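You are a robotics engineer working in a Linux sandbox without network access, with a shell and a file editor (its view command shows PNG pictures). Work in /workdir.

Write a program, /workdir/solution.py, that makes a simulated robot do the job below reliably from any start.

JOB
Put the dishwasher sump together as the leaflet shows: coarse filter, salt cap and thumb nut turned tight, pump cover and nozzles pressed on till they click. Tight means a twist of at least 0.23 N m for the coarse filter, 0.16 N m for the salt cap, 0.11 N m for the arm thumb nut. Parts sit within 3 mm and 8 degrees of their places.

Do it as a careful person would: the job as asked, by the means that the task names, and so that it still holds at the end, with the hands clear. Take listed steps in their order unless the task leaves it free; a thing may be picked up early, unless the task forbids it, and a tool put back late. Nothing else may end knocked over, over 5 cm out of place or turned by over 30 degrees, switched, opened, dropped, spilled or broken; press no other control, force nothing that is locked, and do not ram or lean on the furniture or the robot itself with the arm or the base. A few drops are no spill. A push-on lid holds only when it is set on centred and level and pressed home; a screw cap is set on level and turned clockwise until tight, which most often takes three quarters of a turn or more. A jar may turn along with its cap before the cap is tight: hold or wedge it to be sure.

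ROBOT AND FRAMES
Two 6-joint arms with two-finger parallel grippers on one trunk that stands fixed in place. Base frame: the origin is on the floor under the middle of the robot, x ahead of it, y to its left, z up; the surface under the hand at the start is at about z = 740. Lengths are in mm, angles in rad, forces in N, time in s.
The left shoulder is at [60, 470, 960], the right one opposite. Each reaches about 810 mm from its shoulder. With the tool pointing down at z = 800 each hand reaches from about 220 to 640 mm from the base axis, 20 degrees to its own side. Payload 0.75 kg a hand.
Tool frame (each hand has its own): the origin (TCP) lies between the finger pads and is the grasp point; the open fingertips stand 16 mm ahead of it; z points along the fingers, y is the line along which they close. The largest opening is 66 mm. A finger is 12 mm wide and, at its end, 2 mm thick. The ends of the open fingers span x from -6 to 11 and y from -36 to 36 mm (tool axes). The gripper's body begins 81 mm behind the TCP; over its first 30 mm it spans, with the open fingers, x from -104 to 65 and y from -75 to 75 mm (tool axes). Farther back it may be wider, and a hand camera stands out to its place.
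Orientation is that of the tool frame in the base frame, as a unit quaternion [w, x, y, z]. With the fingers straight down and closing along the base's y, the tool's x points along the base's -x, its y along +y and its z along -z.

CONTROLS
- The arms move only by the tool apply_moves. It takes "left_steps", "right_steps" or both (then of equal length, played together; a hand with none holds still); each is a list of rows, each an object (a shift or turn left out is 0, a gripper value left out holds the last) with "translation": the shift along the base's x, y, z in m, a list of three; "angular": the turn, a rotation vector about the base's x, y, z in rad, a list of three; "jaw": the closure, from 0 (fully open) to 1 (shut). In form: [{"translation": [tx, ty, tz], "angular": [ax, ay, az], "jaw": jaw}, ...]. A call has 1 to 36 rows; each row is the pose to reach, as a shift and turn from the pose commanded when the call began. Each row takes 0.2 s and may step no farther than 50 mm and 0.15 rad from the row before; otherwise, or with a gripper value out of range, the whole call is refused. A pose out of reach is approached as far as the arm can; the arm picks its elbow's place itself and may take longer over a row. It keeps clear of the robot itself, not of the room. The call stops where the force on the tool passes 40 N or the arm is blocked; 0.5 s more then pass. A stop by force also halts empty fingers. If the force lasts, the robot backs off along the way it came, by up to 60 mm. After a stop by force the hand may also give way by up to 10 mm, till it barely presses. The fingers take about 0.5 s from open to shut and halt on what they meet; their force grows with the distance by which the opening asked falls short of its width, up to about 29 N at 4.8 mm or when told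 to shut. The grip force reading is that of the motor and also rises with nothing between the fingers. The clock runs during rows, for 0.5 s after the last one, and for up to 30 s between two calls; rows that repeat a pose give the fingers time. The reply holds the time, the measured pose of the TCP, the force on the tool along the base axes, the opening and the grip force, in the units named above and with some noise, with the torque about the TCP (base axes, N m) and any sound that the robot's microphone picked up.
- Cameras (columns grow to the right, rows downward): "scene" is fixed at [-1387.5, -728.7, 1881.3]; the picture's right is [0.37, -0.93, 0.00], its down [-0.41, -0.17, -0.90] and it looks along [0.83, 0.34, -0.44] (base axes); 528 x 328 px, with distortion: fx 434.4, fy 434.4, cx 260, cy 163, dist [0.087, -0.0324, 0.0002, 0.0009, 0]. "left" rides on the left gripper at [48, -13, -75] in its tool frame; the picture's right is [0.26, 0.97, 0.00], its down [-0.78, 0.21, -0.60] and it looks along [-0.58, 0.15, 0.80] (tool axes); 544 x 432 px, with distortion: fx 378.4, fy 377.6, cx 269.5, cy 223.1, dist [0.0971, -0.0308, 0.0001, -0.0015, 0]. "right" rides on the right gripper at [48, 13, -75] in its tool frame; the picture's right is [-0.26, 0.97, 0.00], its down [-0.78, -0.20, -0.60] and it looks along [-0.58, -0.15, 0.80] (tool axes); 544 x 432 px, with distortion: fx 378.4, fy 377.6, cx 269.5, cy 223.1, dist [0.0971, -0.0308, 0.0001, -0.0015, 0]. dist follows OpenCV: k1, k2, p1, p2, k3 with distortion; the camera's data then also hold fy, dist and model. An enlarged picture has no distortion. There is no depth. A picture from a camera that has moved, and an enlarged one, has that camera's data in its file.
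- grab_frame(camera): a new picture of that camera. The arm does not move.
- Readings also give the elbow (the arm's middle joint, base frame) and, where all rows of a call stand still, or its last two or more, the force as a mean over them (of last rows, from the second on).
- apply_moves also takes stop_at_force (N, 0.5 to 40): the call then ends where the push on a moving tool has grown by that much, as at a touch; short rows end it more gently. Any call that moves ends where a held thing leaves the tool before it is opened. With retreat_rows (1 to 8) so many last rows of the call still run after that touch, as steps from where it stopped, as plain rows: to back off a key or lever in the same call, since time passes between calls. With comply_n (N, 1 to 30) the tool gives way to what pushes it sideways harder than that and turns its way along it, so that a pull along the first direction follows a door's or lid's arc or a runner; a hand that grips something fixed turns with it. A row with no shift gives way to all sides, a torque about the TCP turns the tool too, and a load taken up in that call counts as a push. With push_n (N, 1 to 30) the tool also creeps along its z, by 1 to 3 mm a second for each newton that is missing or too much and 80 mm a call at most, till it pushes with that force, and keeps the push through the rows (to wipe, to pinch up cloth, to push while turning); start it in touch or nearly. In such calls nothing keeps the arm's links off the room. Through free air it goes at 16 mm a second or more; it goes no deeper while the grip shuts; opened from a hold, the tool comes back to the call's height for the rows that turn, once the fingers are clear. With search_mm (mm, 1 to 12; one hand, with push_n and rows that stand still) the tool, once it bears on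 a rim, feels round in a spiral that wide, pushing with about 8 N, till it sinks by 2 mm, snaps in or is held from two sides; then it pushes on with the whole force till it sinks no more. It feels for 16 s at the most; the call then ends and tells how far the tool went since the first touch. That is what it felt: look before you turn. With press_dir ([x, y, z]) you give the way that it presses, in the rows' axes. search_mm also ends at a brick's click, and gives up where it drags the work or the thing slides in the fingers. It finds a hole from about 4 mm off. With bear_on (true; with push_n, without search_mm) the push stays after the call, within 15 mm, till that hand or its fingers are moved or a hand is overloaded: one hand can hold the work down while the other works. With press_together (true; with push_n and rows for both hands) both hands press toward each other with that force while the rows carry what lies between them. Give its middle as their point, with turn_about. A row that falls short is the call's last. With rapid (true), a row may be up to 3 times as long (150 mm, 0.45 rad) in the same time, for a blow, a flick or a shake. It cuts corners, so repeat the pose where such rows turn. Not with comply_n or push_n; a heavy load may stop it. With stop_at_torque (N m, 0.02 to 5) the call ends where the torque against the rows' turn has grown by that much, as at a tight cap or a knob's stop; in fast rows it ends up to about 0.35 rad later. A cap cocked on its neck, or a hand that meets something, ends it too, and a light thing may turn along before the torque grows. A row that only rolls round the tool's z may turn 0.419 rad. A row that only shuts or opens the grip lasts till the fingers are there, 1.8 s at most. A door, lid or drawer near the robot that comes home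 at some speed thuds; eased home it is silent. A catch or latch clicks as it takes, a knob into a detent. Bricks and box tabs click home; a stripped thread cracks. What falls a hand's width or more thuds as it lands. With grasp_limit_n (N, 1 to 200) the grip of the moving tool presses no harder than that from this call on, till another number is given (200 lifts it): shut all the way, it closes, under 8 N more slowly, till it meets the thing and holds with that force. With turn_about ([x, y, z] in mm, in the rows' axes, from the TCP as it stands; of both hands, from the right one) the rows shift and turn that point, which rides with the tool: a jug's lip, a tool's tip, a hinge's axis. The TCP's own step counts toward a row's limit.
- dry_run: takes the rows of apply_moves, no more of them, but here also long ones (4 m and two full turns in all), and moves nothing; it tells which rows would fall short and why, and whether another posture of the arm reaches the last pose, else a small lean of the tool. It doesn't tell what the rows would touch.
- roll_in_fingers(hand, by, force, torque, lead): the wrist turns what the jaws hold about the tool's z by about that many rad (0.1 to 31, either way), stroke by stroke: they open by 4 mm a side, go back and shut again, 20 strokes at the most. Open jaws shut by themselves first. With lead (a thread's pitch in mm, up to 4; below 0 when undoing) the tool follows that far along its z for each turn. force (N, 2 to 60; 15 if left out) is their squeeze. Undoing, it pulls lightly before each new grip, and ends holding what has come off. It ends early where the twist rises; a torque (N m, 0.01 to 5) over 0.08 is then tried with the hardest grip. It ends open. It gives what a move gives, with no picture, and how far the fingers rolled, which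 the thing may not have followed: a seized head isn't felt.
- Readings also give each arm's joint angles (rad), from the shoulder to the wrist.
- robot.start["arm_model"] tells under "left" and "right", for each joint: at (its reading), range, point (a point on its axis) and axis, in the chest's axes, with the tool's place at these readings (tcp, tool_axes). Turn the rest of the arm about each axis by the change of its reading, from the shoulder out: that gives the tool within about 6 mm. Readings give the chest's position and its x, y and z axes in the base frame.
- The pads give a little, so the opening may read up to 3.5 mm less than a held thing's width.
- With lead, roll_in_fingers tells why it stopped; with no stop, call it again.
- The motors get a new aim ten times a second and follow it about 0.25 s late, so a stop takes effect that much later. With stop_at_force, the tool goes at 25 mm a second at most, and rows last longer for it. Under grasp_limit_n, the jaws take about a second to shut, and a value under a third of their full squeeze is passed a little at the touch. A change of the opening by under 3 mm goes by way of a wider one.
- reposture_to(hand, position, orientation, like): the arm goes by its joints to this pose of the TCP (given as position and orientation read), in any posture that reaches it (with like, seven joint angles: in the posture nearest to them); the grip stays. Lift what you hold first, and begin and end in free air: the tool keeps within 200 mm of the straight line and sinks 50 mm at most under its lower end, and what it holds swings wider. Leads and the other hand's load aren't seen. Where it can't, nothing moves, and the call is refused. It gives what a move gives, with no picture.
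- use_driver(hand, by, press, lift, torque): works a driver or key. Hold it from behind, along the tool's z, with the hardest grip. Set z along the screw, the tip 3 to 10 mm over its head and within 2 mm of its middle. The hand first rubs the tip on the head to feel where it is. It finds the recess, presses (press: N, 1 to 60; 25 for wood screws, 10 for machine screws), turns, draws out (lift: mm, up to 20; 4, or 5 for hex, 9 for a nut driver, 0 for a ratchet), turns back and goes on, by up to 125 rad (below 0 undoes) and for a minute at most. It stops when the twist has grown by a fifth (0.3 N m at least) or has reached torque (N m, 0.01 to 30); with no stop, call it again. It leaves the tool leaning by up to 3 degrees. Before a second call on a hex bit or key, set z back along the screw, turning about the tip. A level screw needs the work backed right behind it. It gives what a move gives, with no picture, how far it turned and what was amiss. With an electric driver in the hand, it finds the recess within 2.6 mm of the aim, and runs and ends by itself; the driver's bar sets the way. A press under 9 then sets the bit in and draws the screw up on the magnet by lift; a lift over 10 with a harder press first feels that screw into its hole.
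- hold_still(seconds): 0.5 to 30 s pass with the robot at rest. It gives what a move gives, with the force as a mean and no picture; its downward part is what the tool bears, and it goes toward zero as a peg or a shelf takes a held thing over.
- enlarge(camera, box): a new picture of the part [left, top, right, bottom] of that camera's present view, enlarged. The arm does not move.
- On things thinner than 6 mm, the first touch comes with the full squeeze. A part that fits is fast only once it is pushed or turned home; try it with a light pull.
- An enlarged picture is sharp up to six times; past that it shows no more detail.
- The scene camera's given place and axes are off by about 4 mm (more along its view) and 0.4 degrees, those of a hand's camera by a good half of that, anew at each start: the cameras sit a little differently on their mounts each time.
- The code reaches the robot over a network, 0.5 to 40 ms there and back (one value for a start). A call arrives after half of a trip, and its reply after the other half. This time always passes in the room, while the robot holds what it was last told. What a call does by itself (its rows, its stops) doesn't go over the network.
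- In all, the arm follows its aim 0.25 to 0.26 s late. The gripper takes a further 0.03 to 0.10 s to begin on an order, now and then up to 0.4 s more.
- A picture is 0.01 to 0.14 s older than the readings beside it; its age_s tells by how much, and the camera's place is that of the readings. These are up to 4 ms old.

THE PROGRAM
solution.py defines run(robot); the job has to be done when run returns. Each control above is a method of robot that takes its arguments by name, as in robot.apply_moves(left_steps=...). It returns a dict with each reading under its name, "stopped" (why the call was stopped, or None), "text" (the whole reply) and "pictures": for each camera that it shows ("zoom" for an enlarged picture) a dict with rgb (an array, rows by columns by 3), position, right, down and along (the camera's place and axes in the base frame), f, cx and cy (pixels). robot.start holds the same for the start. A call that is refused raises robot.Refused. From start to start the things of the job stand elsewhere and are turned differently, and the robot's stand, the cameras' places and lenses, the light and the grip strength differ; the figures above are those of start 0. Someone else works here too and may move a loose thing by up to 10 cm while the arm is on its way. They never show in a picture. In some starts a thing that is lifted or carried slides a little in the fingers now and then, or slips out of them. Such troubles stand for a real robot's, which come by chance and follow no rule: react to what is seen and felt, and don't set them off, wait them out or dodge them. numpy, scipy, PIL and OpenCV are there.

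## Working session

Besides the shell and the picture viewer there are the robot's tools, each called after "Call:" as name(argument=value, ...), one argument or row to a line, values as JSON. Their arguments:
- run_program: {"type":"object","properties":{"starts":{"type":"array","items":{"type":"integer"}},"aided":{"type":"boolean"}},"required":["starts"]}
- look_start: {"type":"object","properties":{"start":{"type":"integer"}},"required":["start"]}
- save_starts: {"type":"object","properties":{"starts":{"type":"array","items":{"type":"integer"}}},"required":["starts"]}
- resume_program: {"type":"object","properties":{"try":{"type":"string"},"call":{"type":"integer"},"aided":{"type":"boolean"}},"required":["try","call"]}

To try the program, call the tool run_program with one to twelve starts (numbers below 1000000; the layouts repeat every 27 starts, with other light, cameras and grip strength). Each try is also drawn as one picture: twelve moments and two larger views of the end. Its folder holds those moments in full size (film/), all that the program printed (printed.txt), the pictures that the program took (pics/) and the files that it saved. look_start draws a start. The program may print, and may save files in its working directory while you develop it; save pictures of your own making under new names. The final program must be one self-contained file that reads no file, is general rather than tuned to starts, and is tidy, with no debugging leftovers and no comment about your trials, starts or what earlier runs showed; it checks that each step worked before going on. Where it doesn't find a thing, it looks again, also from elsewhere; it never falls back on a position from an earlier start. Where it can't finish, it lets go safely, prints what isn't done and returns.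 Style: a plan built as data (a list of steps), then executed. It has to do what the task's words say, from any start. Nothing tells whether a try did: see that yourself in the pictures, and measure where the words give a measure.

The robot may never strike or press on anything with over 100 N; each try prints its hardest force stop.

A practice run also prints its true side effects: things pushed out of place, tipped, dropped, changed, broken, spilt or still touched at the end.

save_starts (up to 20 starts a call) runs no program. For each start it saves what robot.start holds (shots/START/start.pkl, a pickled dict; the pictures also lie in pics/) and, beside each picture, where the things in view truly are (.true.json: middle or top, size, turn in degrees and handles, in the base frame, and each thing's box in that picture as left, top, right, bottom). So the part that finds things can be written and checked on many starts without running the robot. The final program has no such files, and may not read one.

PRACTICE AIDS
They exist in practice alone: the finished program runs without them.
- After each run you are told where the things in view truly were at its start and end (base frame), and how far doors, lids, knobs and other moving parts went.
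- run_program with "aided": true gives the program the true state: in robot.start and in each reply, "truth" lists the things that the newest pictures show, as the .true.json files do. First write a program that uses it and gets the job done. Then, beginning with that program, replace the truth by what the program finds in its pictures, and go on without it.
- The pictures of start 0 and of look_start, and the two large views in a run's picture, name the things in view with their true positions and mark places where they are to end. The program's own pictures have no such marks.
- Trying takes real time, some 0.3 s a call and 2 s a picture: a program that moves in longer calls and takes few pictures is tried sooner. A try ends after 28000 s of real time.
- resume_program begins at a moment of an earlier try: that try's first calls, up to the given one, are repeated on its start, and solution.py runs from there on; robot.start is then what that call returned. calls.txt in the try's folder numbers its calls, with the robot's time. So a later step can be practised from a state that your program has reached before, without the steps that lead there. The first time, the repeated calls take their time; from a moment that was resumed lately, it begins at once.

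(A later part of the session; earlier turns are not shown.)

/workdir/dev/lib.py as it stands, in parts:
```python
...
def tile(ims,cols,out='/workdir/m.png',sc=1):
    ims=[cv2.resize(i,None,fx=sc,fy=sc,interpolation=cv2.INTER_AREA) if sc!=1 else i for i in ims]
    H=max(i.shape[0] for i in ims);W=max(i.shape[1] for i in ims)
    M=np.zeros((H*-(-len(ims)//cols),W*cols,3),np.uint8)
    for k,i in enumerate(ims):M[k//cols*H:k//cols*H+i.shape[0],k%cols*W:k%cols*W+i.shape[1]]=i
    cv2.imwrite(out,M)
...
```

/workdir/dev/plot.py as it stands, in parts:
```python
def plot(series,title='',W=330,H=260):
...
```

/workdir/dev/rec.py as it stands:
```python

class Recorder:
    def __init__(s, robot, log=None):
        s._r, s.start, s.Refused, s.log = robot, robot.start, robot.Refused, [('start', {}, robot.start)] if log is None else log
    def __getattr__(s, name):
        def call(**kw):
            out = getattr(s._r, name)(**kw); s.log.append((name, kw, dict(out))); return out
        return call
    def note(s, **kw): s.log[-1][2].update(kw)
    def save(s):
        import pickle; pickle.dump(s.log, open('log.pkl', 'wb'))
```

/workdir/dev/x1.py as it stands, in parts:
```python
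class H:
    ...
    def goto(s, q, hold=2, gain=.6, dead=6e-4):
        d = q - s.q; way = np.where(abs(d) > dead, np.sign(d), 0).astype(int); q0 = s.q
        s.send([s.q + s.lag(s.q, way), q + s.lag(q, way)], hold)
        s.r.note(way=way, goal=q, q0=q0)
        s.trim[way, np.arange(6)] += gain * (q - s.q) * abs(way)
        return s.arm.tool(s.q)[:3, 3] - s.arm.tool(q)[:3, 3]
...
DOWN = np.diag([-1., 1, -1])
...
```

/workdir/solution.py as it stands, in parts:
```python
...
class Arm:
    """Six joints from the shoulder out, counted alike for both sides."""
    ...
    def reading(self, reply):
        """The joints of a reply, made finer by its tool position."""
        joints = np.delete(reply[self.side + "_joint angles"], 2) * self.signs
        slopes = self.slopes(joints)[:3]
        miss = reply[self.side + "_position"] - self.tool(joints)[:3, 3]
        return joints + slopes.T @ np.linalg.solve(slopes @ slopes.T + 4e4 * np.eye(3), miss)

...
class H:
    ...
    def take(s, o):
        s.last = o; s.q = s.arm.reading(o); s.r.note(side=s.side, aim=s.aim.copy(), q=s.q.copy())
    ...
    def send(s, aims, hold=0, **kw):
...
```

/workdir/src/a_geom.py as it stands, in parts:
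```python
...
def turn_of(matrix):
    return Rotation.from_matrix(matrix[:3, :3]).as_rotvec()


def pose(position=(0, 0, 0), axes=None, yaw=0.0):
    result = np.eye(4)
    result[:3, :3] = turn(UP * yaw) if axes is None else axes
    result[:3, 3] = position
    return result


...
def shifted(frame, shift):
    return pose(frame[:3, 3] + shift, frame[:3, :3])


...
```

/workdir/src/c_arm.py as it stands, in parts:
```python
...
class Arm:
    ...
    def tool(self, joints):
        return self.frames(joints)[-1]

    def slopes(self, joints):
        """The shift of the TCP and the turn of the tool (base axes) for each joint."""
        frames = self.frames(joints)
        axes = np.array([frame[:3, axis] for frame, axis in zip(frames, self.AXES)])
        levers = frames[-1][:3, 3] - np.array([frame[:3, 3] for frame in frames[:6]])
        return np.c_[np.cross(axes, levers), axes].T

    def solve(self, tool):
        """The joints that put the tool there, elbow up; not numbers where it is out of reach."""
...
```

```bash
cd /workdir && sed -n '/^def run/,$p' runs/008_start0/solution.py; cat dev/plot.py; cat > dev/a2.py <<'E'
exec(open('/workdir/dev/kin.py').read())
L=pickle.load(open('runs/008_start0/log.pkl','rb'))
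st=pickle.load(open('shots/0/start.pkl','rb'));A=Arm('right',st)
for o in L[:60]:
    if 'qc' in o:print(o['tag'],np.degrees(o['qc']['right']-L[5]['qc']['right']),np.degrees(o['qc']['right']-A.reading(o)),o['right_wrist_force'],o['right_ft_torque'])
E
python3 dev/a2.py
```

```text
def run(robot):
    log=[];cmd={}
    for k,(x,y,z) in enumerate([(420,130,930),(330,270,950),(520,250,900)]):
        for h,s in(('left',1),('right',-1)):
            o=robot.reposture_to(hand=h,position=[x,s*y,z],orientation=[0,0,1,0])
            cmd[h]=P4([x,s*y,z],DOWN);o['cmd']=dict(cmd);o['tag']=('rep',k);log.append(o)
        if k==0:print(o['text'])
        q0={h:np.delete(o[h+'_joint angles'],2)*SG[h] for h in cmd}
        amp=np.radians([1,2.6,2.6,1.6,1.6,1.6])*[1,-1,1,1,-1,1]
        for i,a in enumerate(list(np.arange(0,1.01,.25))+list(np.arange(.9,-1.01,-.1))+list(np.arange(-.9,1.01,.1))+[-1,1,-1,1]):
            st={}
            for h in cmd:
                T=fk(h,q0[h]+a*amp);d=(T[:3,3]-cmd[h][:3,3])/1000;w=Rot.from_matrix(T[:3,:3]@cmd[h][:3,:3].T).as_rotvec();cmd[h]=T
                st[h+'_steps']=[dict(translation=list(d),angular=list(w))]
            o=robot.apply_moves(**st);o['cmd']=dict(cmd);o['qc']={h:q0[h]+a*amp for h in cmd};o['tag']=('mv',k);log.append(o)
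            if i in(20,40,46,47,48):
                for t in (.5,2):
                    o2=robot.hold_still(seconds=t);o2['cmd']=o['cmd'];o2['qc']=o['qc'];o2['tag']=('hold',k);log.append(o2)
    pickle.dump(log,open('log.pkl','wb'))
def plot(series,title='',W=330,H=260):
    im=np.full((H,W,3),255,np.uint8);X=np.concatenate([s[0] for s in series]);Y=np.concatenate([s[1] for s in series])
    x0,x1,y0,y1=X.min(),X.max()+1e-9,Y.min(),Y.max()+1e-9
    f=lambda x,y:(int(10+(x-x0)/(x1-x0)*(W-20)),int(H-20-(y-y0)/(y1-y0)*(H-40)))
    if y0<0<y1:cv2.line(im,f(x0,0),f(x1,0),(200,200,200))
    for k,(x,y) in enumerate(series):
        c=[(255,0,0),(0,0,255),(0,150,0),(200,0,200),(0,150,200),(0,0,0)][k%6];pts=np.array([f(a,b) for a,b in zip(x,y)])
        cv2.polylines(im,[pts],False,c,1,cv2.LINE_AA)
        for p in pts:cv2.circle(im,tuple(p),1,c,-1)
    cv2.putText(im,f'{title} y {y0:.2f}..{y1:.2f}',(5,13),0,.42,(0,0,0));cv2.putText(im,f'x {x0:.2f}..{x1:.2f}',(5,H-4),0,.42,(0,0,0));cv2.rectangle(im,(0,0),(W-1,H-1),(0,0,0))
    return im
('mv', 0) [-0.75  1.95 -1.95 -1.2   1.2  -1.2 ] [ 0.09 -0.2  -0.21  0.1   0.15  0.23] [2.5, 1.6, 4.1] [-0.12, 0.07, 0.0]
('mv', 0) [-0.5  1.3 -1.3 -0.8  0.8 -0.8] [ 0.14 -0.84  0.08  0.29 -0.22  0.51] [4.7, 3.5, 3.6] [-0.18, 0.14, 0.04]
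('mv', 0) [-0.25  0.65 -0.65 -0.4   0.4  -0.4 ] [ 0.15 -1.47 -0.02  0.13 -0.11  0.28] [5.9, 5.7, 1.3] [-0.15, 0.07, 0.04]
('mv', 0) [0. 0. 0. 0. 0. 0.] [ 0.23 -2.11 -0.03  0.28 -0.32  0.11] [9.0, 7.8, 1.0] [-0.2, 0.15, 0.03]
('mv', 0) [ 0.25 -0.65  0.65  0.4  -0.4   0.4 ] [ 0.19 -2.5  -0.21  0.22 -0.11  0.4 ] [11.4, 9.0, 0.2] [-0.18, 0.13, 0.03]
('mv', 0) [ 0.15 -0.39  0.39  0.24 -0.24  0.24] [ 0.09 -2.19 -0.54  0.06  0.19  0.24] [6.9, 6.3, 0.0] [-0.15, 0.09, 0.01]
('mv', 0) [ 0.05 -0.13  0.13  0.08 -0.08  0.08] [-0.04 -1.95 -0.76 -0.11  0.11  0.08] [-2.4, -1.5, -3.4] [0.14, -0.22, -0.02]
('mv', 0) [-0.05  0.13 -0.13 -0.08  0.08 -0.08] [-0.11 -1.63 -1.    0.03  0.27 -0.08] [-3.1, -2.7, -3.9] [0.13, -0.07, -0.02]
('mv', 0) [-0.15  0.39 -0.39 -0.24  0.24 -0.24] [-0.11 -1.38 -0.92 -0.14  0.26 -0.24] [-5.4, -4.3, -4.1] [0.06, -0.16, -0.02]
('mv', 0) [-0.25  0.65 -0.65 -0.4   0.4  -0.4 ] [-0.22 -1.1  -1.1  -0.13  0.42 -0.29] [-7.0, -5.8, -3.8] [0.13, -0.12, -0.05]
('mv', 0) [-0.35  0.91 -0.91 -0.56  0.56 -0.56] [-0.16 -0.89 -0.95 -0.27  0.33  0.07] [-7.5, -6.9, -2.4] [0.22, -0.11, 0.0]
('mv', 0) [-0.45  1.17 -1.17 -0.72  0.72 -0.72] [-0.12 -0.65 -0.83 -0.1   0.31 -0.04] [-8.3, -8.4, -2.7] [0.23, -0.14, 0.03]
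('mv', 0) [-0.55  1.43 -1.43 -0.88  0.88 -0.88] [-0.19 -0.37 -1.07 -0.19  0.48 -0.2 ] [-4.3, -3.6, 0.0] [0.01, 0.06, -0.02]
('mv', 0) [-0.65  1.69 -1.69 -1.04  1.04 -1.04] [-0.21 -0.14 -1.12 -0.13  0.41 -0.36] [-9.0, -7.4, -1.8] [0.22, -0.12, -0.06]
('mv', 0) [-0.75  1.95 -1.95 -1.2   1.2  -1.2 ] [-0.15 -0.21 -0.89 -0.19  0.05  0.11] [-9.5, -8.6, -2.1] [0.21, -0.12, -0.02]
('mv', 0) [-0.85  2.21 -2.21 -1.36  1.36 -1.36] [-0.21 -0.12 -1.06 -0.16  0.15  0.07] [-9.2, -8.7, -1.0] [0.06, 0.02, -0.02]
('mv', 0) [-0.95  2.47 -2.47 -1.52  1.52 -1.52] [-0.17 -0.16 -1.07 -0.31  0.22 -0.09] [-9.0, -8.4, -1.3] [0.04, 0.04, -0.08]
('mv', 0) [-1.05  2.73 -2.73 -1.68  1.68 -1.68] [-0.19 -0.04 -1.17 -0.19  0.38 -0.25] [-9.7, -8.5, -2.2] [0.16, -0.11, -0.08]
('mv', 0) [-1.15  2.99 -2.99 -1.84  1.84 -1.84] [-0.18  0.02 -1.25 -0.36  0.52 -0.35] [-10.2, -8.9, -1.8] [0.2, -0.08, -0.04]
('mv', 0) [-1.25  3.25 -3.25 -2.    2.   -2.  ] [-0.14 -0.18 -0.99 -0.3   0.19  0.12] [-7.7, -6.5, -0.4] [0.07, 0.02, -0.03]
('mv', 0) [-1.35  3.51 -3.51 -2.16  2.16 -2.16] [-0.21 -0.05 -1.16 -0.16  0.33 -0.04] [-10.3, -8.7, -2.2] [0.13, -0.09, -0.03]
('hold', 0) [-1.35  3.51 -3.51 -2.16  2.16 -2.16] [-0.18 -0.09 -1.11 -0.15  0.36 -0.04] [-9.2, -8.0, -1.1] [0.16, -0.05, -0.04]
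('hold', 0) [-1.35  3.51 -3.51 -2.16  2.16 -2.16] [-0.16 -0.14 -0.96 -0.14  0.33 -0.04] [-7.8, -6.0, -1.5] [0.13, -0.07, -0.05]
('mv', 0) [-1.45  3.77 -3.77 -2.32  2.32 -2.32] [-0.16 -0.13 -1.09 -0.19  0.21 -0.2 ] [-10.3, -8.6, -2.1] [0.23, -0.13, -0.02]
('mv', 0) [-1.55  4.03 -4.03 -2.48  2.48 -2.48] [-0.02 -0.13 -0.97 -0.37  0.28 -0.19] [-10.2, -8.8, -1.3] [0.19, -0.12, -0.05]
('mv', 0) [-1.65  4.29 -4.29 -2.64  2.64 -2.64] [-0.08 -0.07 -1.16 -0.35  0.42 -0.06] [-8.3, -6.6, -0.4] [0.07, 0.04, -0.02]
('mv', 0) [-1.75  4.55 -4.55 -2.8   2.8  -2.8 ] [-0.07 -0.26 -0.75 -0.39  0.01  0.  ] [-7.0, -6.4, -1.3] [0.08, 0.02, -0.02]
('mv', 0) [-1.65  4.29 -4.29 -2.64  2.64 -2.64] [ 0.03 -0.53 -0.49 -0.12 -0.15  0.16] [-3.0, -3.4, 2.1] [-0.1, 0.21, 0.0]
('mv', 0) [-1.55  4.03 -4.03 -2.48  2.48 -2.48] [ 0.11 -0.79 -0.22  0.04 -0.3   0.32] [-1.8, -2.4, 1.2] [-0.15, 0.08, 0.02]
('mv', 0) [-1.45  3.77 -3.77 -2.32  2.32 -2.32] [-0.   -1.05  0.02  0.2  -0.48  0.37] [-0.8, -1.2, 0.9] [-0.08, 0.04, 0.04]
('mv', 0) [-1.35  3.51 -3.51 -2.16  2.16 -2.16] [ 0.02 -1.33  0.15  0.24 -0.18 -0.16] [6.3, 4.5, 3.8] [-0.21, 0.14, 0.04]
('mv', 0) [-1.25  3.25 -3.25 -2.    2.   -2.  ] [ 0.1  -1.55  0.22 -0.01 -0.33  0.12] [5.8, 5.2, 1.7] [-0.14, 0.1, 0.04]
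('mv', 0) [-1.15  2.99 -2.99 -1.84  1.84 -1.84] [ 0.09 -1.81  0.41  0.15 -0.5   0.28] [7.3, 5.8, 2.4] [-0.14, 0.02, 0.03]
('mv', 0) [-1.05  2.73 -2.73 -1.68  1.68 -1.68] [ 0.12 -2.07  0.02  0.04 -0.16  0.44] [8.7, 7.7, 0.9] [-0.19, 0.15, 0.03]
('mv', 0) [-0.95  2.47 -2.47 -1.52  1.52 -1.52] [ 0.07 -2.29  0.02  0.08 -0.14  0.37] [8.7, 5.9, 1.2] [-0.13, 0.09, 0.03]
('mv', 0) [-0.85  2.21 -2.21 -1.36  1.36 -1.36] [ 0.11 -2.53  0.23  0.23 -0.24  0.47] [8.4, 8.3, -0.2] [0.02, -0.06, 0.04]
('mv', 0) [-0.75  1.95 -1.95 -1.2   1.2  -1.2 ] [ 0.15 -2.6  -0.12  0.02  0.06  0.29] [11.8, 9.9, -0.3] [-0.2, 0.14, 0.05]
('mv', 0) [-0.65  1.69 -1.69 -1.04  1.04 -1.04] [ 0.1  -2.65 -0.    0.16 -0.06  0.27] [11.0, 10.4, 0.2] [-0.14, 0.13, 0.01]
('mv', 0) [-0.55  1.43 -1.43 -0.88  0.88 -0.88] [ 0.03 -2.78  0.18  0.32 -0.23  0.21] [9.8, 8.4, -0.5] [-0.08, -0.03, 0.05]
('mv', 0) [-0.45  1.17 -1.17 -0.72  0.72 -0.72] [ 0.11 -2.68  0.07  0.07 -0.2   0.08] [8.2, 7.6, -0.8] [-0.12, 0.09, 0.05]
('mv', 0) [-0.35  0.91 -0.91 -0.56  0.56 -0.56] [ 0.19 -2.93  0.34  0.22 -0.37  0.12] [9.0, 7.8, -1.2] [-0.11, 0.04, 0.04]
('mv', 0) [-0.25  0.65 -0.65 -0.4   0.4  -0.4 ] [ 0.24 -2.91  0.48  0.01 -0.53  0.28] [11.1, 10.1, -0.1] [-0.14, 0.06, 0.01]
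('mv', 0) [-0.15  0.39 -0.39 -0.24  0.24 -0.24] [ 0.25 -2.56 -0.04  0.01  0.03  0.44] [11.0, 9.8, -0.1] [-0.2, 0.1, 0.04]
('hold', 0) [-0.15  0.39 -0.39 -0.24  0.24 -0.24] [ 0.24 -2.54 -0.05  0.    0.02  0.44] [9.0, 9.3, -1.2] [-0.16, 0.11, 0.06]
('hold', 0) [-0.15  0.39 -0.39 -0.24  0.24 -0.24] [ 0.22 -2.43 -0.18 -0.    0.12  0.44] [8.8, 7.2, -1.0] [-0.16, 0.06, 0.05]
('mv', 0) [-0.05  0.13 -0.13 -0.08  0.08 -0.08] [ 0.18 -2.63  0.04  0.14 -0.03  0.43] [10.5, 9.3, 0.4] [-0.15, 0.1, 0.03]
('mv', 0) [ 0.05 -0.13  0.13  0.08 -0.08  0.08] [ 0.22 -2.77  0.29  0.3  -0.2   0.59] [9.5, 8.6, -1.1] [-0.06, -0.05, 0.08]
('mv', 0) [ 0.15 -0.39  0.39  0.24 -0.24  0.24] [ 0.28 -2.55 -0.14  0.11 -0.06  0.24] [10.0, 10.0, 0.0] [-0.17, 0.13, 0.02]
('mv', 0) [ 0.25 -0.65  0.65  0.4  -0.4   0.4 ] [ 0.11 -2.73  0.09  0.29 -0.23  0.22] [8.0, 8.0, -2.3] [0.01, -0.04, 0.04]
('mv', 0) [-1.75  4.55 -4.55 -2.8   2.8  -2.8 ] [-0.22 -0.28 -0.62 -0.12  0.1  -0.28] [-9.9, -8.5, -1.9] [0.17, -0.08, -0.06]
('mv', 0) [ 0.25 -0.65  0.65  0.4  -0.4   0.4 ] [ 0.08 -2.71  0.4   0.22 -0.39  0.4 ] [9.8, 10.4, 1.4] [-0.16, 0.08, 0.04]
('hold', 0) [ 0.25 -0.65  0.65  0.4  -0.4   0.4 ] [ 0.11 -2.46 -0.05  0.01 -0.09  0.28] [10.4, 9.2, 0.3] [-0.18, 0.12, 0.05]
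('hold', 0) [ 0.25 -0.65  0.65  0.4  -0.4   0.4 ] [ 0.1  -2.36 -0.16  0.   -0.08  0.28] [8.6, 7.8, -1.0] [-0.2, 0.08, 0.06]
('mv', 0) [-1.75  4.55 -4.55 -2.8   2.8  -2.8 ] [-0.28  0.08 -1.25 -0.21  0.28 -0.51] [-9.9, -8.8, -1.0] [0.2, -0.09, -0.04]
('hold', 0) [-1.75  4.55 -4.55 -2.8   2.8  -2.8 ] [-0.27 -0.08 -1.07 -0.09  0.19 -0.4 ] [-10.3, -8.9, -2.1] [0.2, -0.09, -0.03]
('hold', 0) [-1.75  4.55 -4.55 -2.8   2.8  -2.8 ] [-0.22 -0.12 -0.91 -0.12  0.16 -0.4 ] [-7.9, -7.3, -1.6] [0.18, -0.12, -0.05]
('mv', 0) [ 0.25 -0.65  0.65  0.4  -0.4   0.4 ] [ 0.19 -2.89  0.59 -0.01 -0.63  0.28] [11.8, 10.8, 0.5] [-0.18, 0.15, 0.05]
('hold', 0) [ 0.25 -0.65  0.65  0.4  -0.4   0.4 ] [ 0.14 -2.86  0.51  0.02 -0.61  0.28] [10.1, 9.3, 0.3] [-0.14, 0.11, 0.04]
```

```bash
cd /workdir && sed -n '1,/^def run/p' dev/x1.py | head -n -1 > dev/xh.py && cat > dev/x2.py <<'E'
def run(robot):
    r = Recorder(robot)
    hs = {h: H(r, h) for h in ('left', 'right')}
    for h, s in (('left', 1), ('right', -1)):
        hs[h].goto(hs[h].arm.solve(pose((480, s * 170, 930), DOWN)))
    def step(d, tag, hold=1):
        st = {}
        for h, a in hs.items():
            a.aim = a.aim + d[h]; T = a.arm.tool(a.aim)
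            st[h + '_steps'] = [dict(translation=list((T[:3, 3] - a.cmd[:3, 3]) / 1000), angular=list(turn_of(T[:3, :3] @ a.cmd[:3, :3].T)))] * hold; a.cmd = T
        o = r.apply_moves(**st); r.note(aims={h: a.aim for h, a in hs.items()}, tag=tag)
    E = np.eye(6)
    for jl, jr, sl, sr in ((0, 3, .04, .08), (1, 4, .16, .08), (2, 5, .1, .08)):
        for sg in [1] * 12 + [-1] * 24 + [1] * 12:
            step({'left': sg * E[jl] * np.radians(sl), 'right': sg * E[jr] * np.radians(sr)}, (jl, jr))
    a = hs['right']
    for j, s in ((5, .08), (2, .1)):
        for sg in [1] * 10 + [-1] * 20:
            a.aim = a.aim + sg * E[j] * np.radians(s); a.cmd = a.arm.tool(a.aim)
            o = r.reposture_to(hand='right', position=list(a.cmd[:3, 3]), orientation=list(np.roll(Rotation.from_matrix(a.cmd[:3, :3]).as_quat(), 1)), like=list(np.insert(a.aim * a.arm.signs, 2, 0)))
            r.note(aims={h: a.aim for h, a in hs.items()}, tag=('rep', j))
    print(o['text'])
    r.save()
E
cat src/a_geom.py src/c_arm.py dev/rec.py dev/xh.py dev/x2.py > solution.py
```

```text
(no output)
```

Call:
run_program(
  starts=[2],
  aided=true,
)

```text
start 2: the program ran to its end; ended at 153 s after 208 calls; force stops 0; side effects: none; picture: runs/012_start2/film.png
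truly, at the start (base frame, mm): dishwasher sump middle [521.0, -18.0, 798.0], turned -91.0 degrees; sump seal middle [362.0, 111.0, 751.0], turned -101.0 degrees; flat screen middle [524.0, 194.0, 750.0], turned -168.0 degrees; fine filter middle [291.0, 223.0, 769.0], turned 5.0 degrees; pump impeller middle [642.0, 34.0, 753.0], turned -89.0 degrees; bearing ring middle [377.0, -249.0, 744.0], turned 154.0 degrees; spray arm middle [297.0, -70.0, 750.0], turned -88.0 degrees; coarse filter middle [639.0, -230.0, 773.0], turned 1.0 degrees; pump cover middle [523.0, -215.0, 756.0], turned 129.0 degrees; salt cap middle [388.0, 27.0, 750.0], turned -84.0 degrees; arm thumb nut middle [262.0, -282.0, 749.0], turned 22.0 degrees; blue nozzle middle [391.0, 203.0, 747.0], turned 45.0 degrees; orange nozzle middle [401.0, -96.0, 749.0], turned 135.0 degrees; blue nozzle middle [328.0, -275.0, 747.0], turned -88.0 degrees; orange nozzle middle [429.0, -168.0, 749.0], turned 36.0 degrees; seal rest middle [362.0, 111.0, 744.0], turned -101.0 degrees
truly, at the end (base frame, mm): dishwasher sump middle [521.0, -18.0, 798.0], turned -91.0 degrees; sump seal middle [362.0, 111.0, 751.0], turned -101.0 degrees; flat screen middle [524.0, 194.0, 750.0], turned -168.0 degrees; fine filter middle [291.0, 223.0, 769.0], turned 5.0 degrees; pump impeller middle [642.0, 34.0, 753.0], turned -89.0 degrees; spray arm middle [297.0, -70.0, 750.0], turned -88.0 degrees; coarse filter middle [639.0, -230.0, 773.0], turned 1.0 degrees; pump cover middle [523.0, -215.0, 756.0], turned 129.0 degrees; salt cap middle [388.0, 27.0, 750.0], turned -84.0 degrees; arm thumb nut middle [262.0, -282.0, 749.0], turned 22.0 degrees; blue nozzle middle [391.0, 203.0, 747.0], turned 45.0 degrees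; seal rest middle [362.0, 111.0, 744.0], turned -101.0 degrees; trap cup middle [393.0, 317.0, 764.0], turned -90.0 degrees; green baby bottle middle [485.0, -355.0, 796.0], turned -90.0 degrees; union nut middle [580.0, 317.0, 751.0], turned -90.0 degrees; pink baby bottle middle [570.0, -355.0, 796.0], turned -90.0 degrees
time: 152.7
left_position: [483.0, 169.5, 923.7]
left_orientation: [0.0, 0.0, 1.0, 0.001]
left_wrist_force: [-0.4, -0.3, -0.3]
left_ft_torque: [0.0, 0.04, 0.03]
left_width: 66.1
left_finger_force: 0.2
left_joint angles: [0.618, 0.62, 0.0, 1.105, 0.0, 1.419, 0.618]
left_elbow: [242.0, 341.0, 1170.1]
right_position: [484.9, -166.9, 926.7]
right_orientation: [0.002, -0.008, 1.0, 0.004]
right_wrist_force: [-3.7, -2.2, -1.1]
right_ft_torque: [0.05, 0.07, 0.0]
right_width: 66.1
right_finger_force: 0.0
right_joint angles: [0.618, 0.623, 0.0, 1.091, 0.005, 1.421, 0.6]
right_elbow: [241.9, -340.9, 1168.8]
chest position: [-0.1, -0.2, 960.0]
chest axes: [[1.0, 0.0, 0.0], [0.0, 1.0, 0.0], [0.0, 0.0, 1.0]]
```

```bash
cd /workdir && tail -5 runs/012_start2/calls.txt; cat > dev/a3.py <<'E'
exec(open('/workdir/dev/lib.py').read());exec(open('/workdir/dev/plot.py').read())
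L=pickle.load(open('runs/012_start2/log.pkl','rb'));A={h:Arm(h,L[0][2]) for h in('left','right')}
ims=[];ims2=[];ims3=[]
for h,j,tag in [('left',0,(0,3)),('left',1,(1,4)),('left',2,(2,5)),('right',3,(0,3)),('right',4,(1,4)),('right',5,(2,5)),('right',5,('rep',5)),('right',2,('rep',2))]:
    R=[o for n,k,o in L if o.get('tag')==tag]
    c=np.degrees([o['aims'][h] for o in R]);q=np.degrees([A[h].reading(o) for o in R]);F=np.array([np.r_[o[h+'_wrist_force'],np.array(o[h+'_ft_torque'])*1000] for o in R])
    J=A[h].slopes(R[0]['aims'][h]);tau=F@J/1000
    x=c[:,j]-c[0,j]
    ims.append(plot([(x,q[:,j]-c[0,j]),(x,x)],f'{tag} j{j} q'))
    t=np.arange(len(x))*1.
    ims2.append(plot([(t,q[:,k]-q[0,k]) for k in range(6)],f'all'))
    G=F[:,:3]@J[:3,j]/1000 if j<3 else F[:,3:]@J[3:,j]/1000
    ims3.append(plot([(c[:,j]-q[:,j],G)],'tau vs lag'))
tile(ims[:4]+ims2[:4]+ims3[:4]+ims[4:]+ims2[4:]+ims3[4:],4)
E
python3 dev/a3.py
```

```text
204 149.8 s reposture_to
205 150.5 s reposture_to
206 151.2 s reposture_to
207 152.0 s reposture_to
208 152.7 s reposture_to
```

View /workdir/m.png

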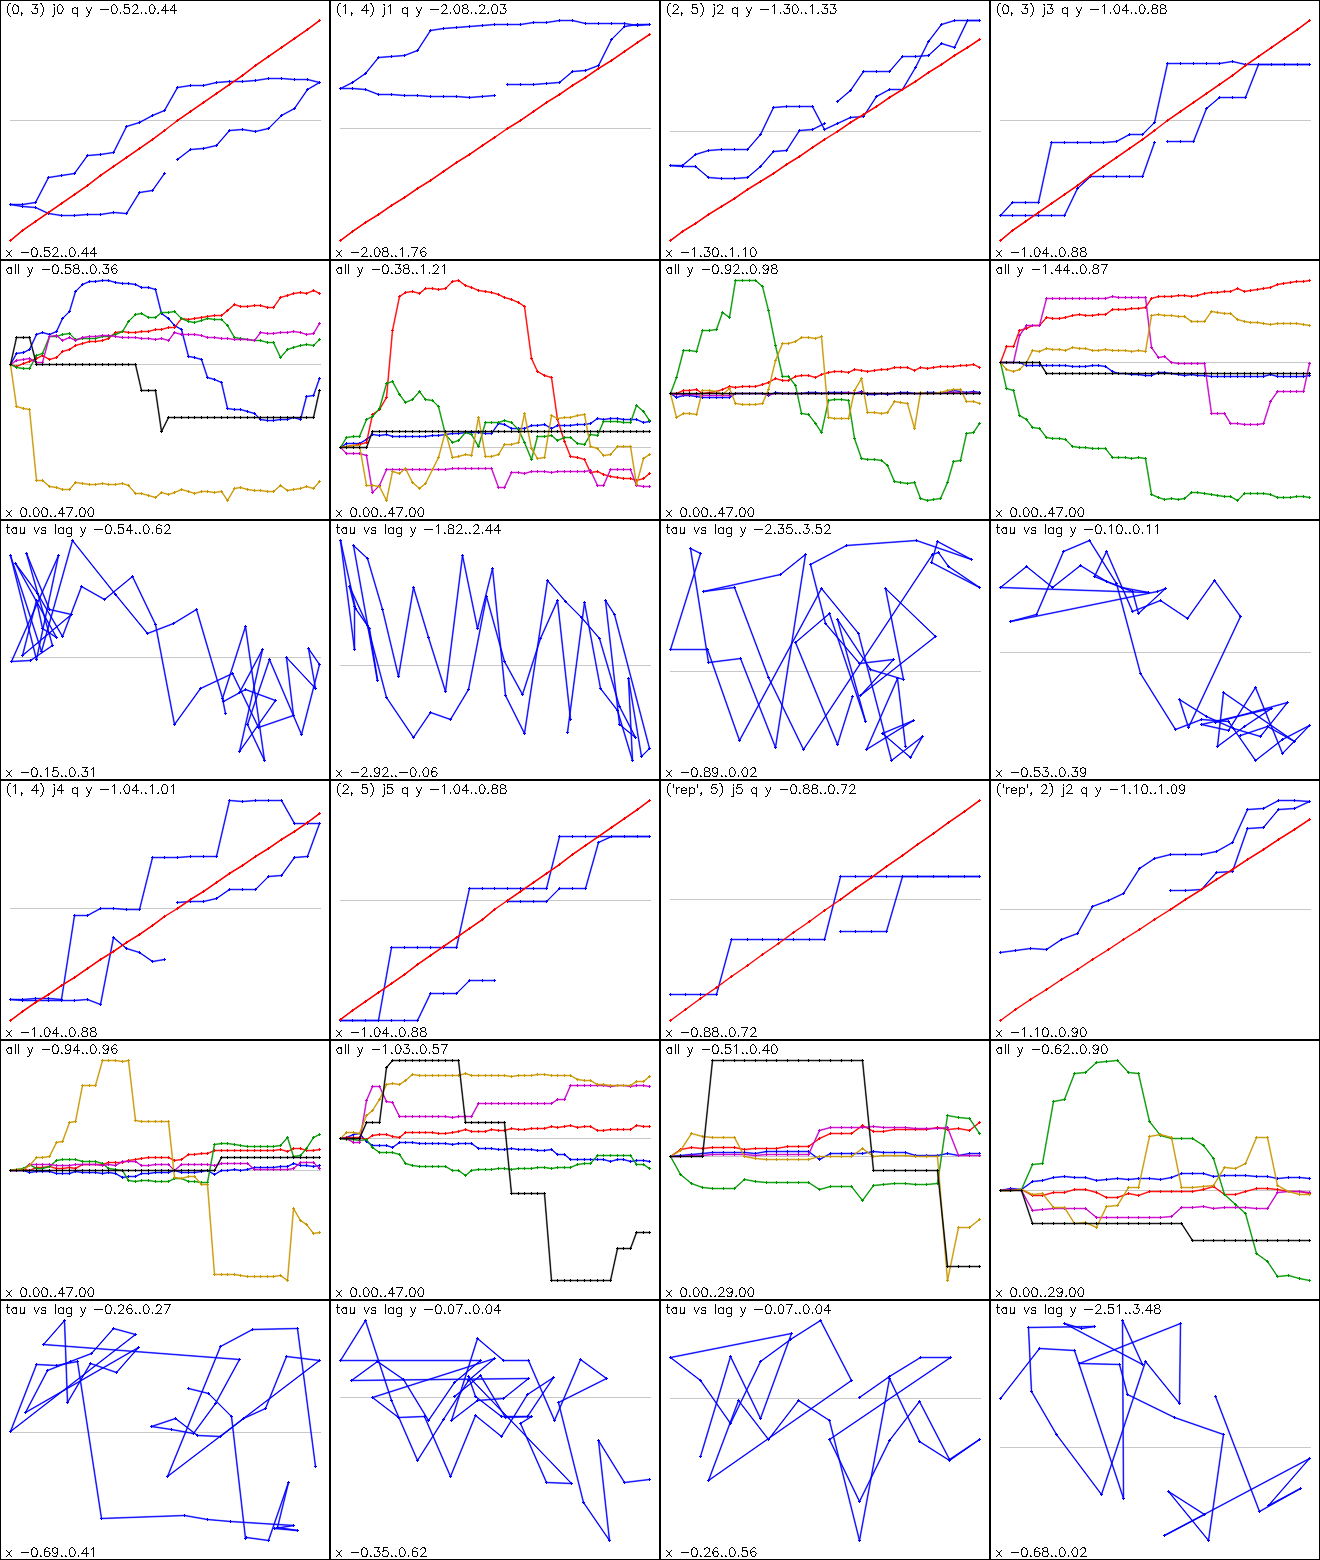

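```bash
cd /workdir && cat > dev/x3.py <<'E'
OFFS={'left':np.radians([.5,-.07,.25,-.03,.38,-.44]),'right':np.radians([1.86,.04,-.29,-3.33,-1.96,-1.29])}
def run(robot):
    r = Recorder(robot)
    hs = {h: H(r, h) for h in ('left', 'right')}
    for h, s in (('left', 1), ('right', -1)):
        hs[h].goto(hs[h].arm.solve(pose((480, s * 170, 930), DOWN)))
    E = np.eye(6)
    def step(d, tag):
        st = {}
        for h, a in hs.items():
            a.aim = a.aim + d[h]; TT = [a.arm.tool(a.aim + E[5] * .026), a.arm.tool(a.aim)]
            st[h + '_steps'] = [dict(translation=list((T[:3, 3] - a.cmd[:3, 3]) / 1000), angular=list(turn_of(T[:3, :3] @ a.cmd[:3, :3].T))) for T in TT]; a.cmd = TT[-1]
        o = r.apply_moves(**st); r.note(aims={h: a.aim for h, a in hs.items()}, tag=tag)
    for jl, jr, sl, sr in ((0, 3, .04, .08), (2, 4, .1, .08), (1, 5, .25, .08)):
        for sg in [1] * 10 + [-1] * 18 + [1] * 8:
            step({'left': sg * E[jl] * np.radians(sl), 'right': sg * E[jr] * np.radians(sr)}, (jl, jr))
    hs['right'].goto(hs['right'].arm.solve(pose((330, -420, 1080), DOWN)))
    a = hs['left']; a.jaw = 1.
    Q = lambda p: a.arm.solve(pose(p, DOWN)) - OFFS['left']
    a.goto(Q((470, 140, 860))); a.goto(Q((470, 140, 812)))
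    def show(t): print(t, (a.arm.tool(a.q + OFFS['left'])[:3, 3]).round(1), 'lag', np.degrees(a.aim - a.q).round(2), a.last['left_wrist_force'], a.last['left_ft_torque'], a.last['stopped'])
    lag = a.aim - a.q
    def put(p, t):
        q = Q(p) + lag; a.send([q + E[5] * .026, q], 2); r.note(tag=t); show(p)
    for z in list(range(808, 767, -4)): put((470, 140, z), 'press')
    for d in ((3, -2.4), (6, -4.8), (0, 0), (-3, 2.4), (-6, 4.8), (0, 0), (2.4, 3), (4.8, 6), (0, 0)): put((470 + d[0], 140 + d[1], 780), 'side')
    a.take(a.last); a.goto(Q((470, 140, 860))); a.goto(Q((517, 103, 860))); a.goto(Q((517, 103, 795))); lag = a.aim - a.q
    for x in range(507, 440, -8):
        put((x, 103, 795), 'drag')
        if a.last['stopped']: break
    a.goto(a.arm.solve(shifted(a.arm.tool(a.q), (10, 0, 80))))
    r.grab_frame(camera='left'); r.grab_frame(camera='scene')
    r.save()
E
cat src/a_geom.py src/c_arm.py dev/rec.py dev/xh.py dev/x3.py > solution.py
```

```text
(no output)
```

Call:
run_program(
  starts=[0],
  aided=true,
)

```text
start 0: the program ran to its end; ended at 162 s after 150 calls; force stops 1, the hardest at 40 N; side effects: none; picture: runs/013_start0/film.png
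truly, at the start (base frame, mm): dishwasher sump middle [525.0, 35.0, 798.0], turned -90.0 degrees; sump seal middle [321.0, 192.0, 751.0], turned -115.0 degrees; flat screen middle [595.0, 259.0, 750.0], turned -91.0 degrees; fine filter middle [408.0, 163.0, 769.0], turned 172.0 degrees; pump impeller middle [658.0, -44.0, 753.0], turned -141.0 degrees; bearing ring middle [403.0, -176.0, 744.0], turned 133.0 degrees; spray arm middle [322.0, -31.0, 750.0], turned -83.0 degrees; coarse filter middle [630.0, -207.0, 773.0], turned 179.0 degrees; pump cover middle [494.0, -223.0, 756.0], turned 18.0 degrees; salt cap middle [483.0, -139.0, 750.0], turned 168.0 degrees; arm thumb nut middle [403.0, -37.0, 749.0], turned -76.0 degrees; blue nozzle middle [347.0, 291.0, 747.0], turned -119.0 degrees; orange nozzle middle [414.0, -228.0, 749.0], turned -119.0 degrees; blue nozzle middle [409.0, -93.0, 747.0], turned -109.0 degrees; seal rest middle [321.0, 192.0, 744.0], turned -115.0 degrees; yellow baby bottle middle [400.0, -305.0, 796.0], turned -90.0 degrees
truly, at the end (base frame, mm): dishwasher sump middle [491.0, 46.0, 798.0], turned -76.0 degrees; flat screen middle [595.0, 259.0, 750.0], turned -91.0 degrees; fine filter middle [391.0, 169.0, 769.0], turned 160.0 degrees; pump impeller middle [658.0, -44.0, 753.0], turned -141.0 degrees; bearing ring middle [403.0, -176.0, 744.0], turned 133.0 degrees; spray arm middle [322.0, -31.0, 750.0], turned -83.0 degrees; coarse filter middle [630.0, -207.0, 773.0], turned 179.0 degrees; pump cover middle [494.0, -223.0, 756.0], turned 18.0 degrees; salt cap middle [483.0, -139.0, 750.0], turned 168.0 degrees; arm thumb nut middle [403.0, -37.0, 749.0], turned -76.0 degrees; orange nozzle middle [414.0, -228.0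, 749.0], turned -119.0 degrees; seal rest middle [321.0, 192.0, 744.0], turned -115.0 degrees; union nut middle [580.0, 367.0, 751.0], turned -90.0 degrees; yellow baby bottle middle [400.0, -305.0, 796.0], turned -90.0 degrees; sump leaflet middle [795.0, 109.0, 873.0], turned -89.0 degrees; trap body middle [485.0, 411.0, 777.0], turned -90.0 degrees
 [-0.05  2.9   0.1   0.23 -2.97 -1.44] [-3.0, 2.0, 6.1] [-0.04, 0.12, -0.01] None
(470, 140, 772) [469.8 139.5 805.7] lag [-0.05  3.31  0.15  0.23 -3.41 -1.61] [-7.1, 4.5, 7.0] [0.14, 0.1, -0.07] None
(470, 140, 768) [470.1 139.2 805.6] lag [-0.05  3.7   0.21  0.23 -3.76 -1.61] [-7.0, 5.5, 11.6] [0.29, 0.35, -0.06] None
(473, 137.6, 780) [472.6 137.  809.5] lag [-0.03  3.04 -0.28  0.24 -2.42 -1.44] [-7.1, 5.4, 0.7] [-0.1, -0.1, 0.0] None
(476, 135.2, 780) [476.  135.2 810. ] lag [-0.08  3.02 -0.17  0.16 -2.61 -1.44] [-4.7, 3.9, 1.3] [0.1, 0.09, -0.02] None
(470, 140, 780) [473.1 137.7 806.1] lag [-0.1   2.05  0.96  0.16 -2.61 -1.32] [11.5, -9.8, 2.0] [0.13, 0.13, 0.03] None
(467, 142.4, 780) [468.3 142.  805.9] lag [-0.17  2.36  0.37  0.23 -2.6  -1.5 ] [1.4, -0.4, 0.3] [-0.1, -0.22, -0.05] None
(464, 144.8, 780) [466.8 143.4 805.7] lag [-0.18  2.05  0.95  0.23 -2.83 -1.5 ] [11.5, -9.1, 3.3] [0.12, 0.17, -0.02] None
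(470, 140, 780) [470.9 140.3 810.7] lag [-0.19  3.12 -0.12  0.22 -2.59 -1.32] [-4.5, 3.1, 2.6] [0.03, 0.1, -0.02] None
(472.4, 143, 780) [472.4 142.  810.5] lag [-0.02  3.11 -0.15  0.24 -2.5  -1.48] [-1.8, 0.6, 2.5] [0.13, 0.15, -0.03] None
(474.8, 146, 780) [474.2 144.3 810.4] lag [ 0.07  3.11 -0.17  0.22 -2.5  -1.4 ] [-1.7, 0.8, 2.7] [0.13, 0.17, -0.04] None
(470, 140, 780) [471.5 140.9 810.4] lag [-0.29  3.11 -0.16  0.23 -2.51 -1.32] [-1.9, 1.6, 1.9] [0.14, 0.17, -0.01] None
(507, 103, 795) [508.1 104.3 794.4] lag [-0.26  3.08 -0.4   0.03 -2.09 -1.19] [-2.1, 3.2, 2.6] [-0.12, 0.02, 0.02] None
(499, 103, 795) [507.1 106.8 793.1] lag [-0.8   2.72  0.06 -0.27 -1.34 -1.41] [3.0, 2.1, 1.8] [-0.14, -0.16, -0.04] None
(491, 103, 795) [501.3 107.8 793.7] lag [-1.04  2.51  0.57 -0.27 -1.63 -1.59] [21.7, -13.4, 5.1] [0.16, 0.39, -0.04] None
(483, 103, 795) [495.4 109.  793.8] lag [-1.21  2.65  0.33 -0.47 -1.21 -1.72] [22.8, -11.8, 3.9] [0.21, 0.3, -0.06] None
(475, 103, 795) [489.4 110.  794.4] lag [-1.38  2.59  0.55 -0.65 -1.33 -1.46] [20.2, -8.4, 1.9] [0.01, -0.05, -0.06] None
(467, 103, 795) [481.7 111.2 794.5] lag [-1.44  2.64  0.47 -0.89 -1.47 -1.44] [21.5, -9.4, 3.7] [0.14, 0.34, -0.06] None
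(459, 103, 795) [474.6 112.2 795. ] lag [-1.61  2.58  0.7  -0.89 -1.84 -1.37] [20.5, -8.2, 4.0] [0.25, 0.24, -0.06] None
(451, 103, 795) [466.9 112.8 795.5] lag [-1.72  2.63  0.7  -0.79 -2.03 -1.26] [20.9, -8.7, 3.7] [0.16, 0.24, 0.08] None
(443, 103, 795) [458.5 112.5 795.7] lag [-1.67  2.84  0.33 -0.88 -1.69 -1.46] [19.1, -8.3, 3.7] [0.19, 0.23, 0.07] None
```

```bash
cd /workdir && head -14 runs/013_start0/printed.txt; sed -i 's/012_start2/013_start0/; s/^for h,j,tag in .*/for h,j,tag in [("left",0,(0,3)),("left",1,(1,5)),("left",2,(2,4)),("right",3,(0,3)),("right",4,(2,4)),("right",5,(1,5))]:/; s/^tile.*/tile(ims+ims2,6)/' dev/a3.py; python3 dev/a3.py; python3 - <<'E'
import pickle
L=pickle.load(open('/workdir/runs/013_start0/log.pkl','rb'))
for i,(n,k,o) in enumerate(L):
    if o['stopped']:print(i,n,k,o['text'])
E
```

```text
(470, 140, 808) [469.1 140.7 805.9] lag [-0.05 -0.6   0.17  0.06 -0.5  -0.41] [2.5, -2.4, 2.5] [0.17, 0.22, -0.03] None
(470, 140, 804) [469.5 140.6 805.5] lag [-0.03 -0.22  0.18 -0.05 -0.72 -0.35] [-0.2, -0.3, 11.9] [0.01, 0.2, -0.07] None
(470, 140, 800) [469.5 140.5 805.4] lag [-0.01  0.18  0.22 -0.08 -1.08 -0.52] [-0.3, 0.2, 17.1] [0.24, 0.52, -0.1] None
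(470, 140, 796) [469.5 140.5 805.4] lag [-0.06  0.56  0.34  0.06 -1.57 -0.92] [-5.9, 5.3, 20.2] [0.36, 0.42, -0.15] None
(470, 140, 792) [469.6 140.6 805.3] lag [-0.1   1.1   0.11  0.16 -1.62 -0.92] [-5.6, 4.6, 24.6] [0.41, 0.58, -0.13] None
(470, 140, 788) [469.8 140.5 805.2] lag [-0.14  1.6  -0.04  0.24 -1.76 -1.04] [-9.6, 7.5, 28.3] [0.28, 0.6, -0.1] None
(470, 140, 784) [469.9 140.5 805.2] lag [-0.15  1.99  0.04  0.24 -2.22 -1.1 ] [-18.3, 14.7, 29.2] [0.25, 0.52, -0.15] None
STOP stopped in row 3 (left hand): the force on the tool passed its limit at 40 N (the readings are from after the stop); the commanded pose is now the measured one
(470, 140, 780) [469.4 140.3 805.6] lag [-0.17  2.44  0.12  0.46 -2.81 -1.32] [1.5, 0.1, 1.4] [0.14, 0.11, -0.03] stopped in row 3 (left hand): the force on the tool passed its limit at 40 N (the readings are from after the stop); the commanded pose is now the measured one
(470, 140, 776) [469.7 139.5 805.7] lag [-0.05  2.9   0.1   0.23 -2.97 -1.44] [-3.0, 2.0, 6.1] [-0.04, 0.12, -0.01] None
(470, 140, 772) [469.8 139.5 805.7] lag [-0.05  3.31  0.15  0.23 -3.41 -1.61] [-7.1, 4.5, 7.0] [0.14, 0.1, -0.07] None
(470, 140, 768) [470.1 139.2 805.6] lag [-0.05  3.7   0.21  0.23 -3.76 -1.61] [-7.0, 5.5, 11.6] [0.29, 0.35, -0.06] None
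(473, 137.6, 780) [472.6 137.  809.5] lag [-0.03  3.04 -0.28  0.24 -2.42 -1.44] [-7.1, 5.4, 0.7] [-0.1, -0.1, 0.0] None
(476, 135.2, 780) [476.  135.2 810. ] lag [-0.08  3.02 -0.17  0.16 -2.61 -1.44] [-4.7, 3.9, 1.3] [0.1, 0.09, -0.02] None
123 apply_moves {'left_steps': [{'translation': [np.float64(1.7724293462606512e-05), np.float64(-1.5526404847548748e-05), np.float64(-0.003990571561957723)], 'angular': [np.float64(0.0005484293174993715), np.float64(-0.00042156148776151503), np.float64(-0.02599767955830837)], 'jaw': 1.0}, {'translation': [np.float64(1.7724293462606512e-05), np.float64(-1.5526404847548748e-05), np.float64(-0.003990571561957723)], 'angular': [np.float64(-2.7991438126747135e-06), np.float64(2.301555489932038e-06), np.float64(-6.979542633125095e-06)], 'jaw': 1.0}, {'translation': [np.float64(1.7724293462606512e-05), np.float64(-1.5526404847548748e-05), np.float64(-0.003990571561957723)], 'angular': [np.float64(-2.7991438126747135e-06), np.float64(2.301555489932038e-06), np.float64(-6.979542633125095e-06)], 'jaw': 1.0}, {'translation': [np.float64(1.7724293462606512e-05), np.float64(-1.5526404847548748e-05), np.float64(-0.003990571561957723)], 'angular': [np.float64(-2.7991438126747135e-06), np.float64(2.301555489932038e-06), np.float64(-6.979542633125095e-06)], 'jaw': 1.0}]} time: 126.5
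left_position: [468.5, 135.2, 806.2]
left_orientation: [0.008, 0.018, 1.0, -0.009]
left_wrist_force: [1.5, 0.1, 1.4]
left_ft_torque: [0.14, 0.11, -0.03]
left_width: 0.0
left_finger_force: 0.0
left_joint angles: [0.684, 0.773, 0.0, 1.236, 0.007, 1.11, 0.644]
left_elbow: [255.1, 311.0, 1133.2]
right_position: [331.0, -421.0, 1078.6]
right_orientation: [-0.001, -0.001, 1.0, -0.001]
right_wrist_force: [2.4, 1.0, 1.8]
right_ft_torque: [-0.11, 0.13, 0.0]
right_width: 66.0
right_finger_force: 0.0
right_joint angles: [0.182, -0.274, 0.0, 1.799, -0.002, 1.62, 0.178]
right_elbow: [37.0, -474.0, 1265.0]
left joints allow a turn about the tool's z of: [3.665, -2.269]
chest position: [-0.0, -0.1, 960.1]
chest axes: [[1.0, -0.0001, 0.0], [0.0001, 1.0, 0.0001], [0.0, -0.0001, 1.0]]
stops so far: 1, the hardest at 40 N
stopped in row 3 (left hand): the force on the tool passed its limit at 40 N (the readings are from after the stop); the commanded pose is now the measured one
```

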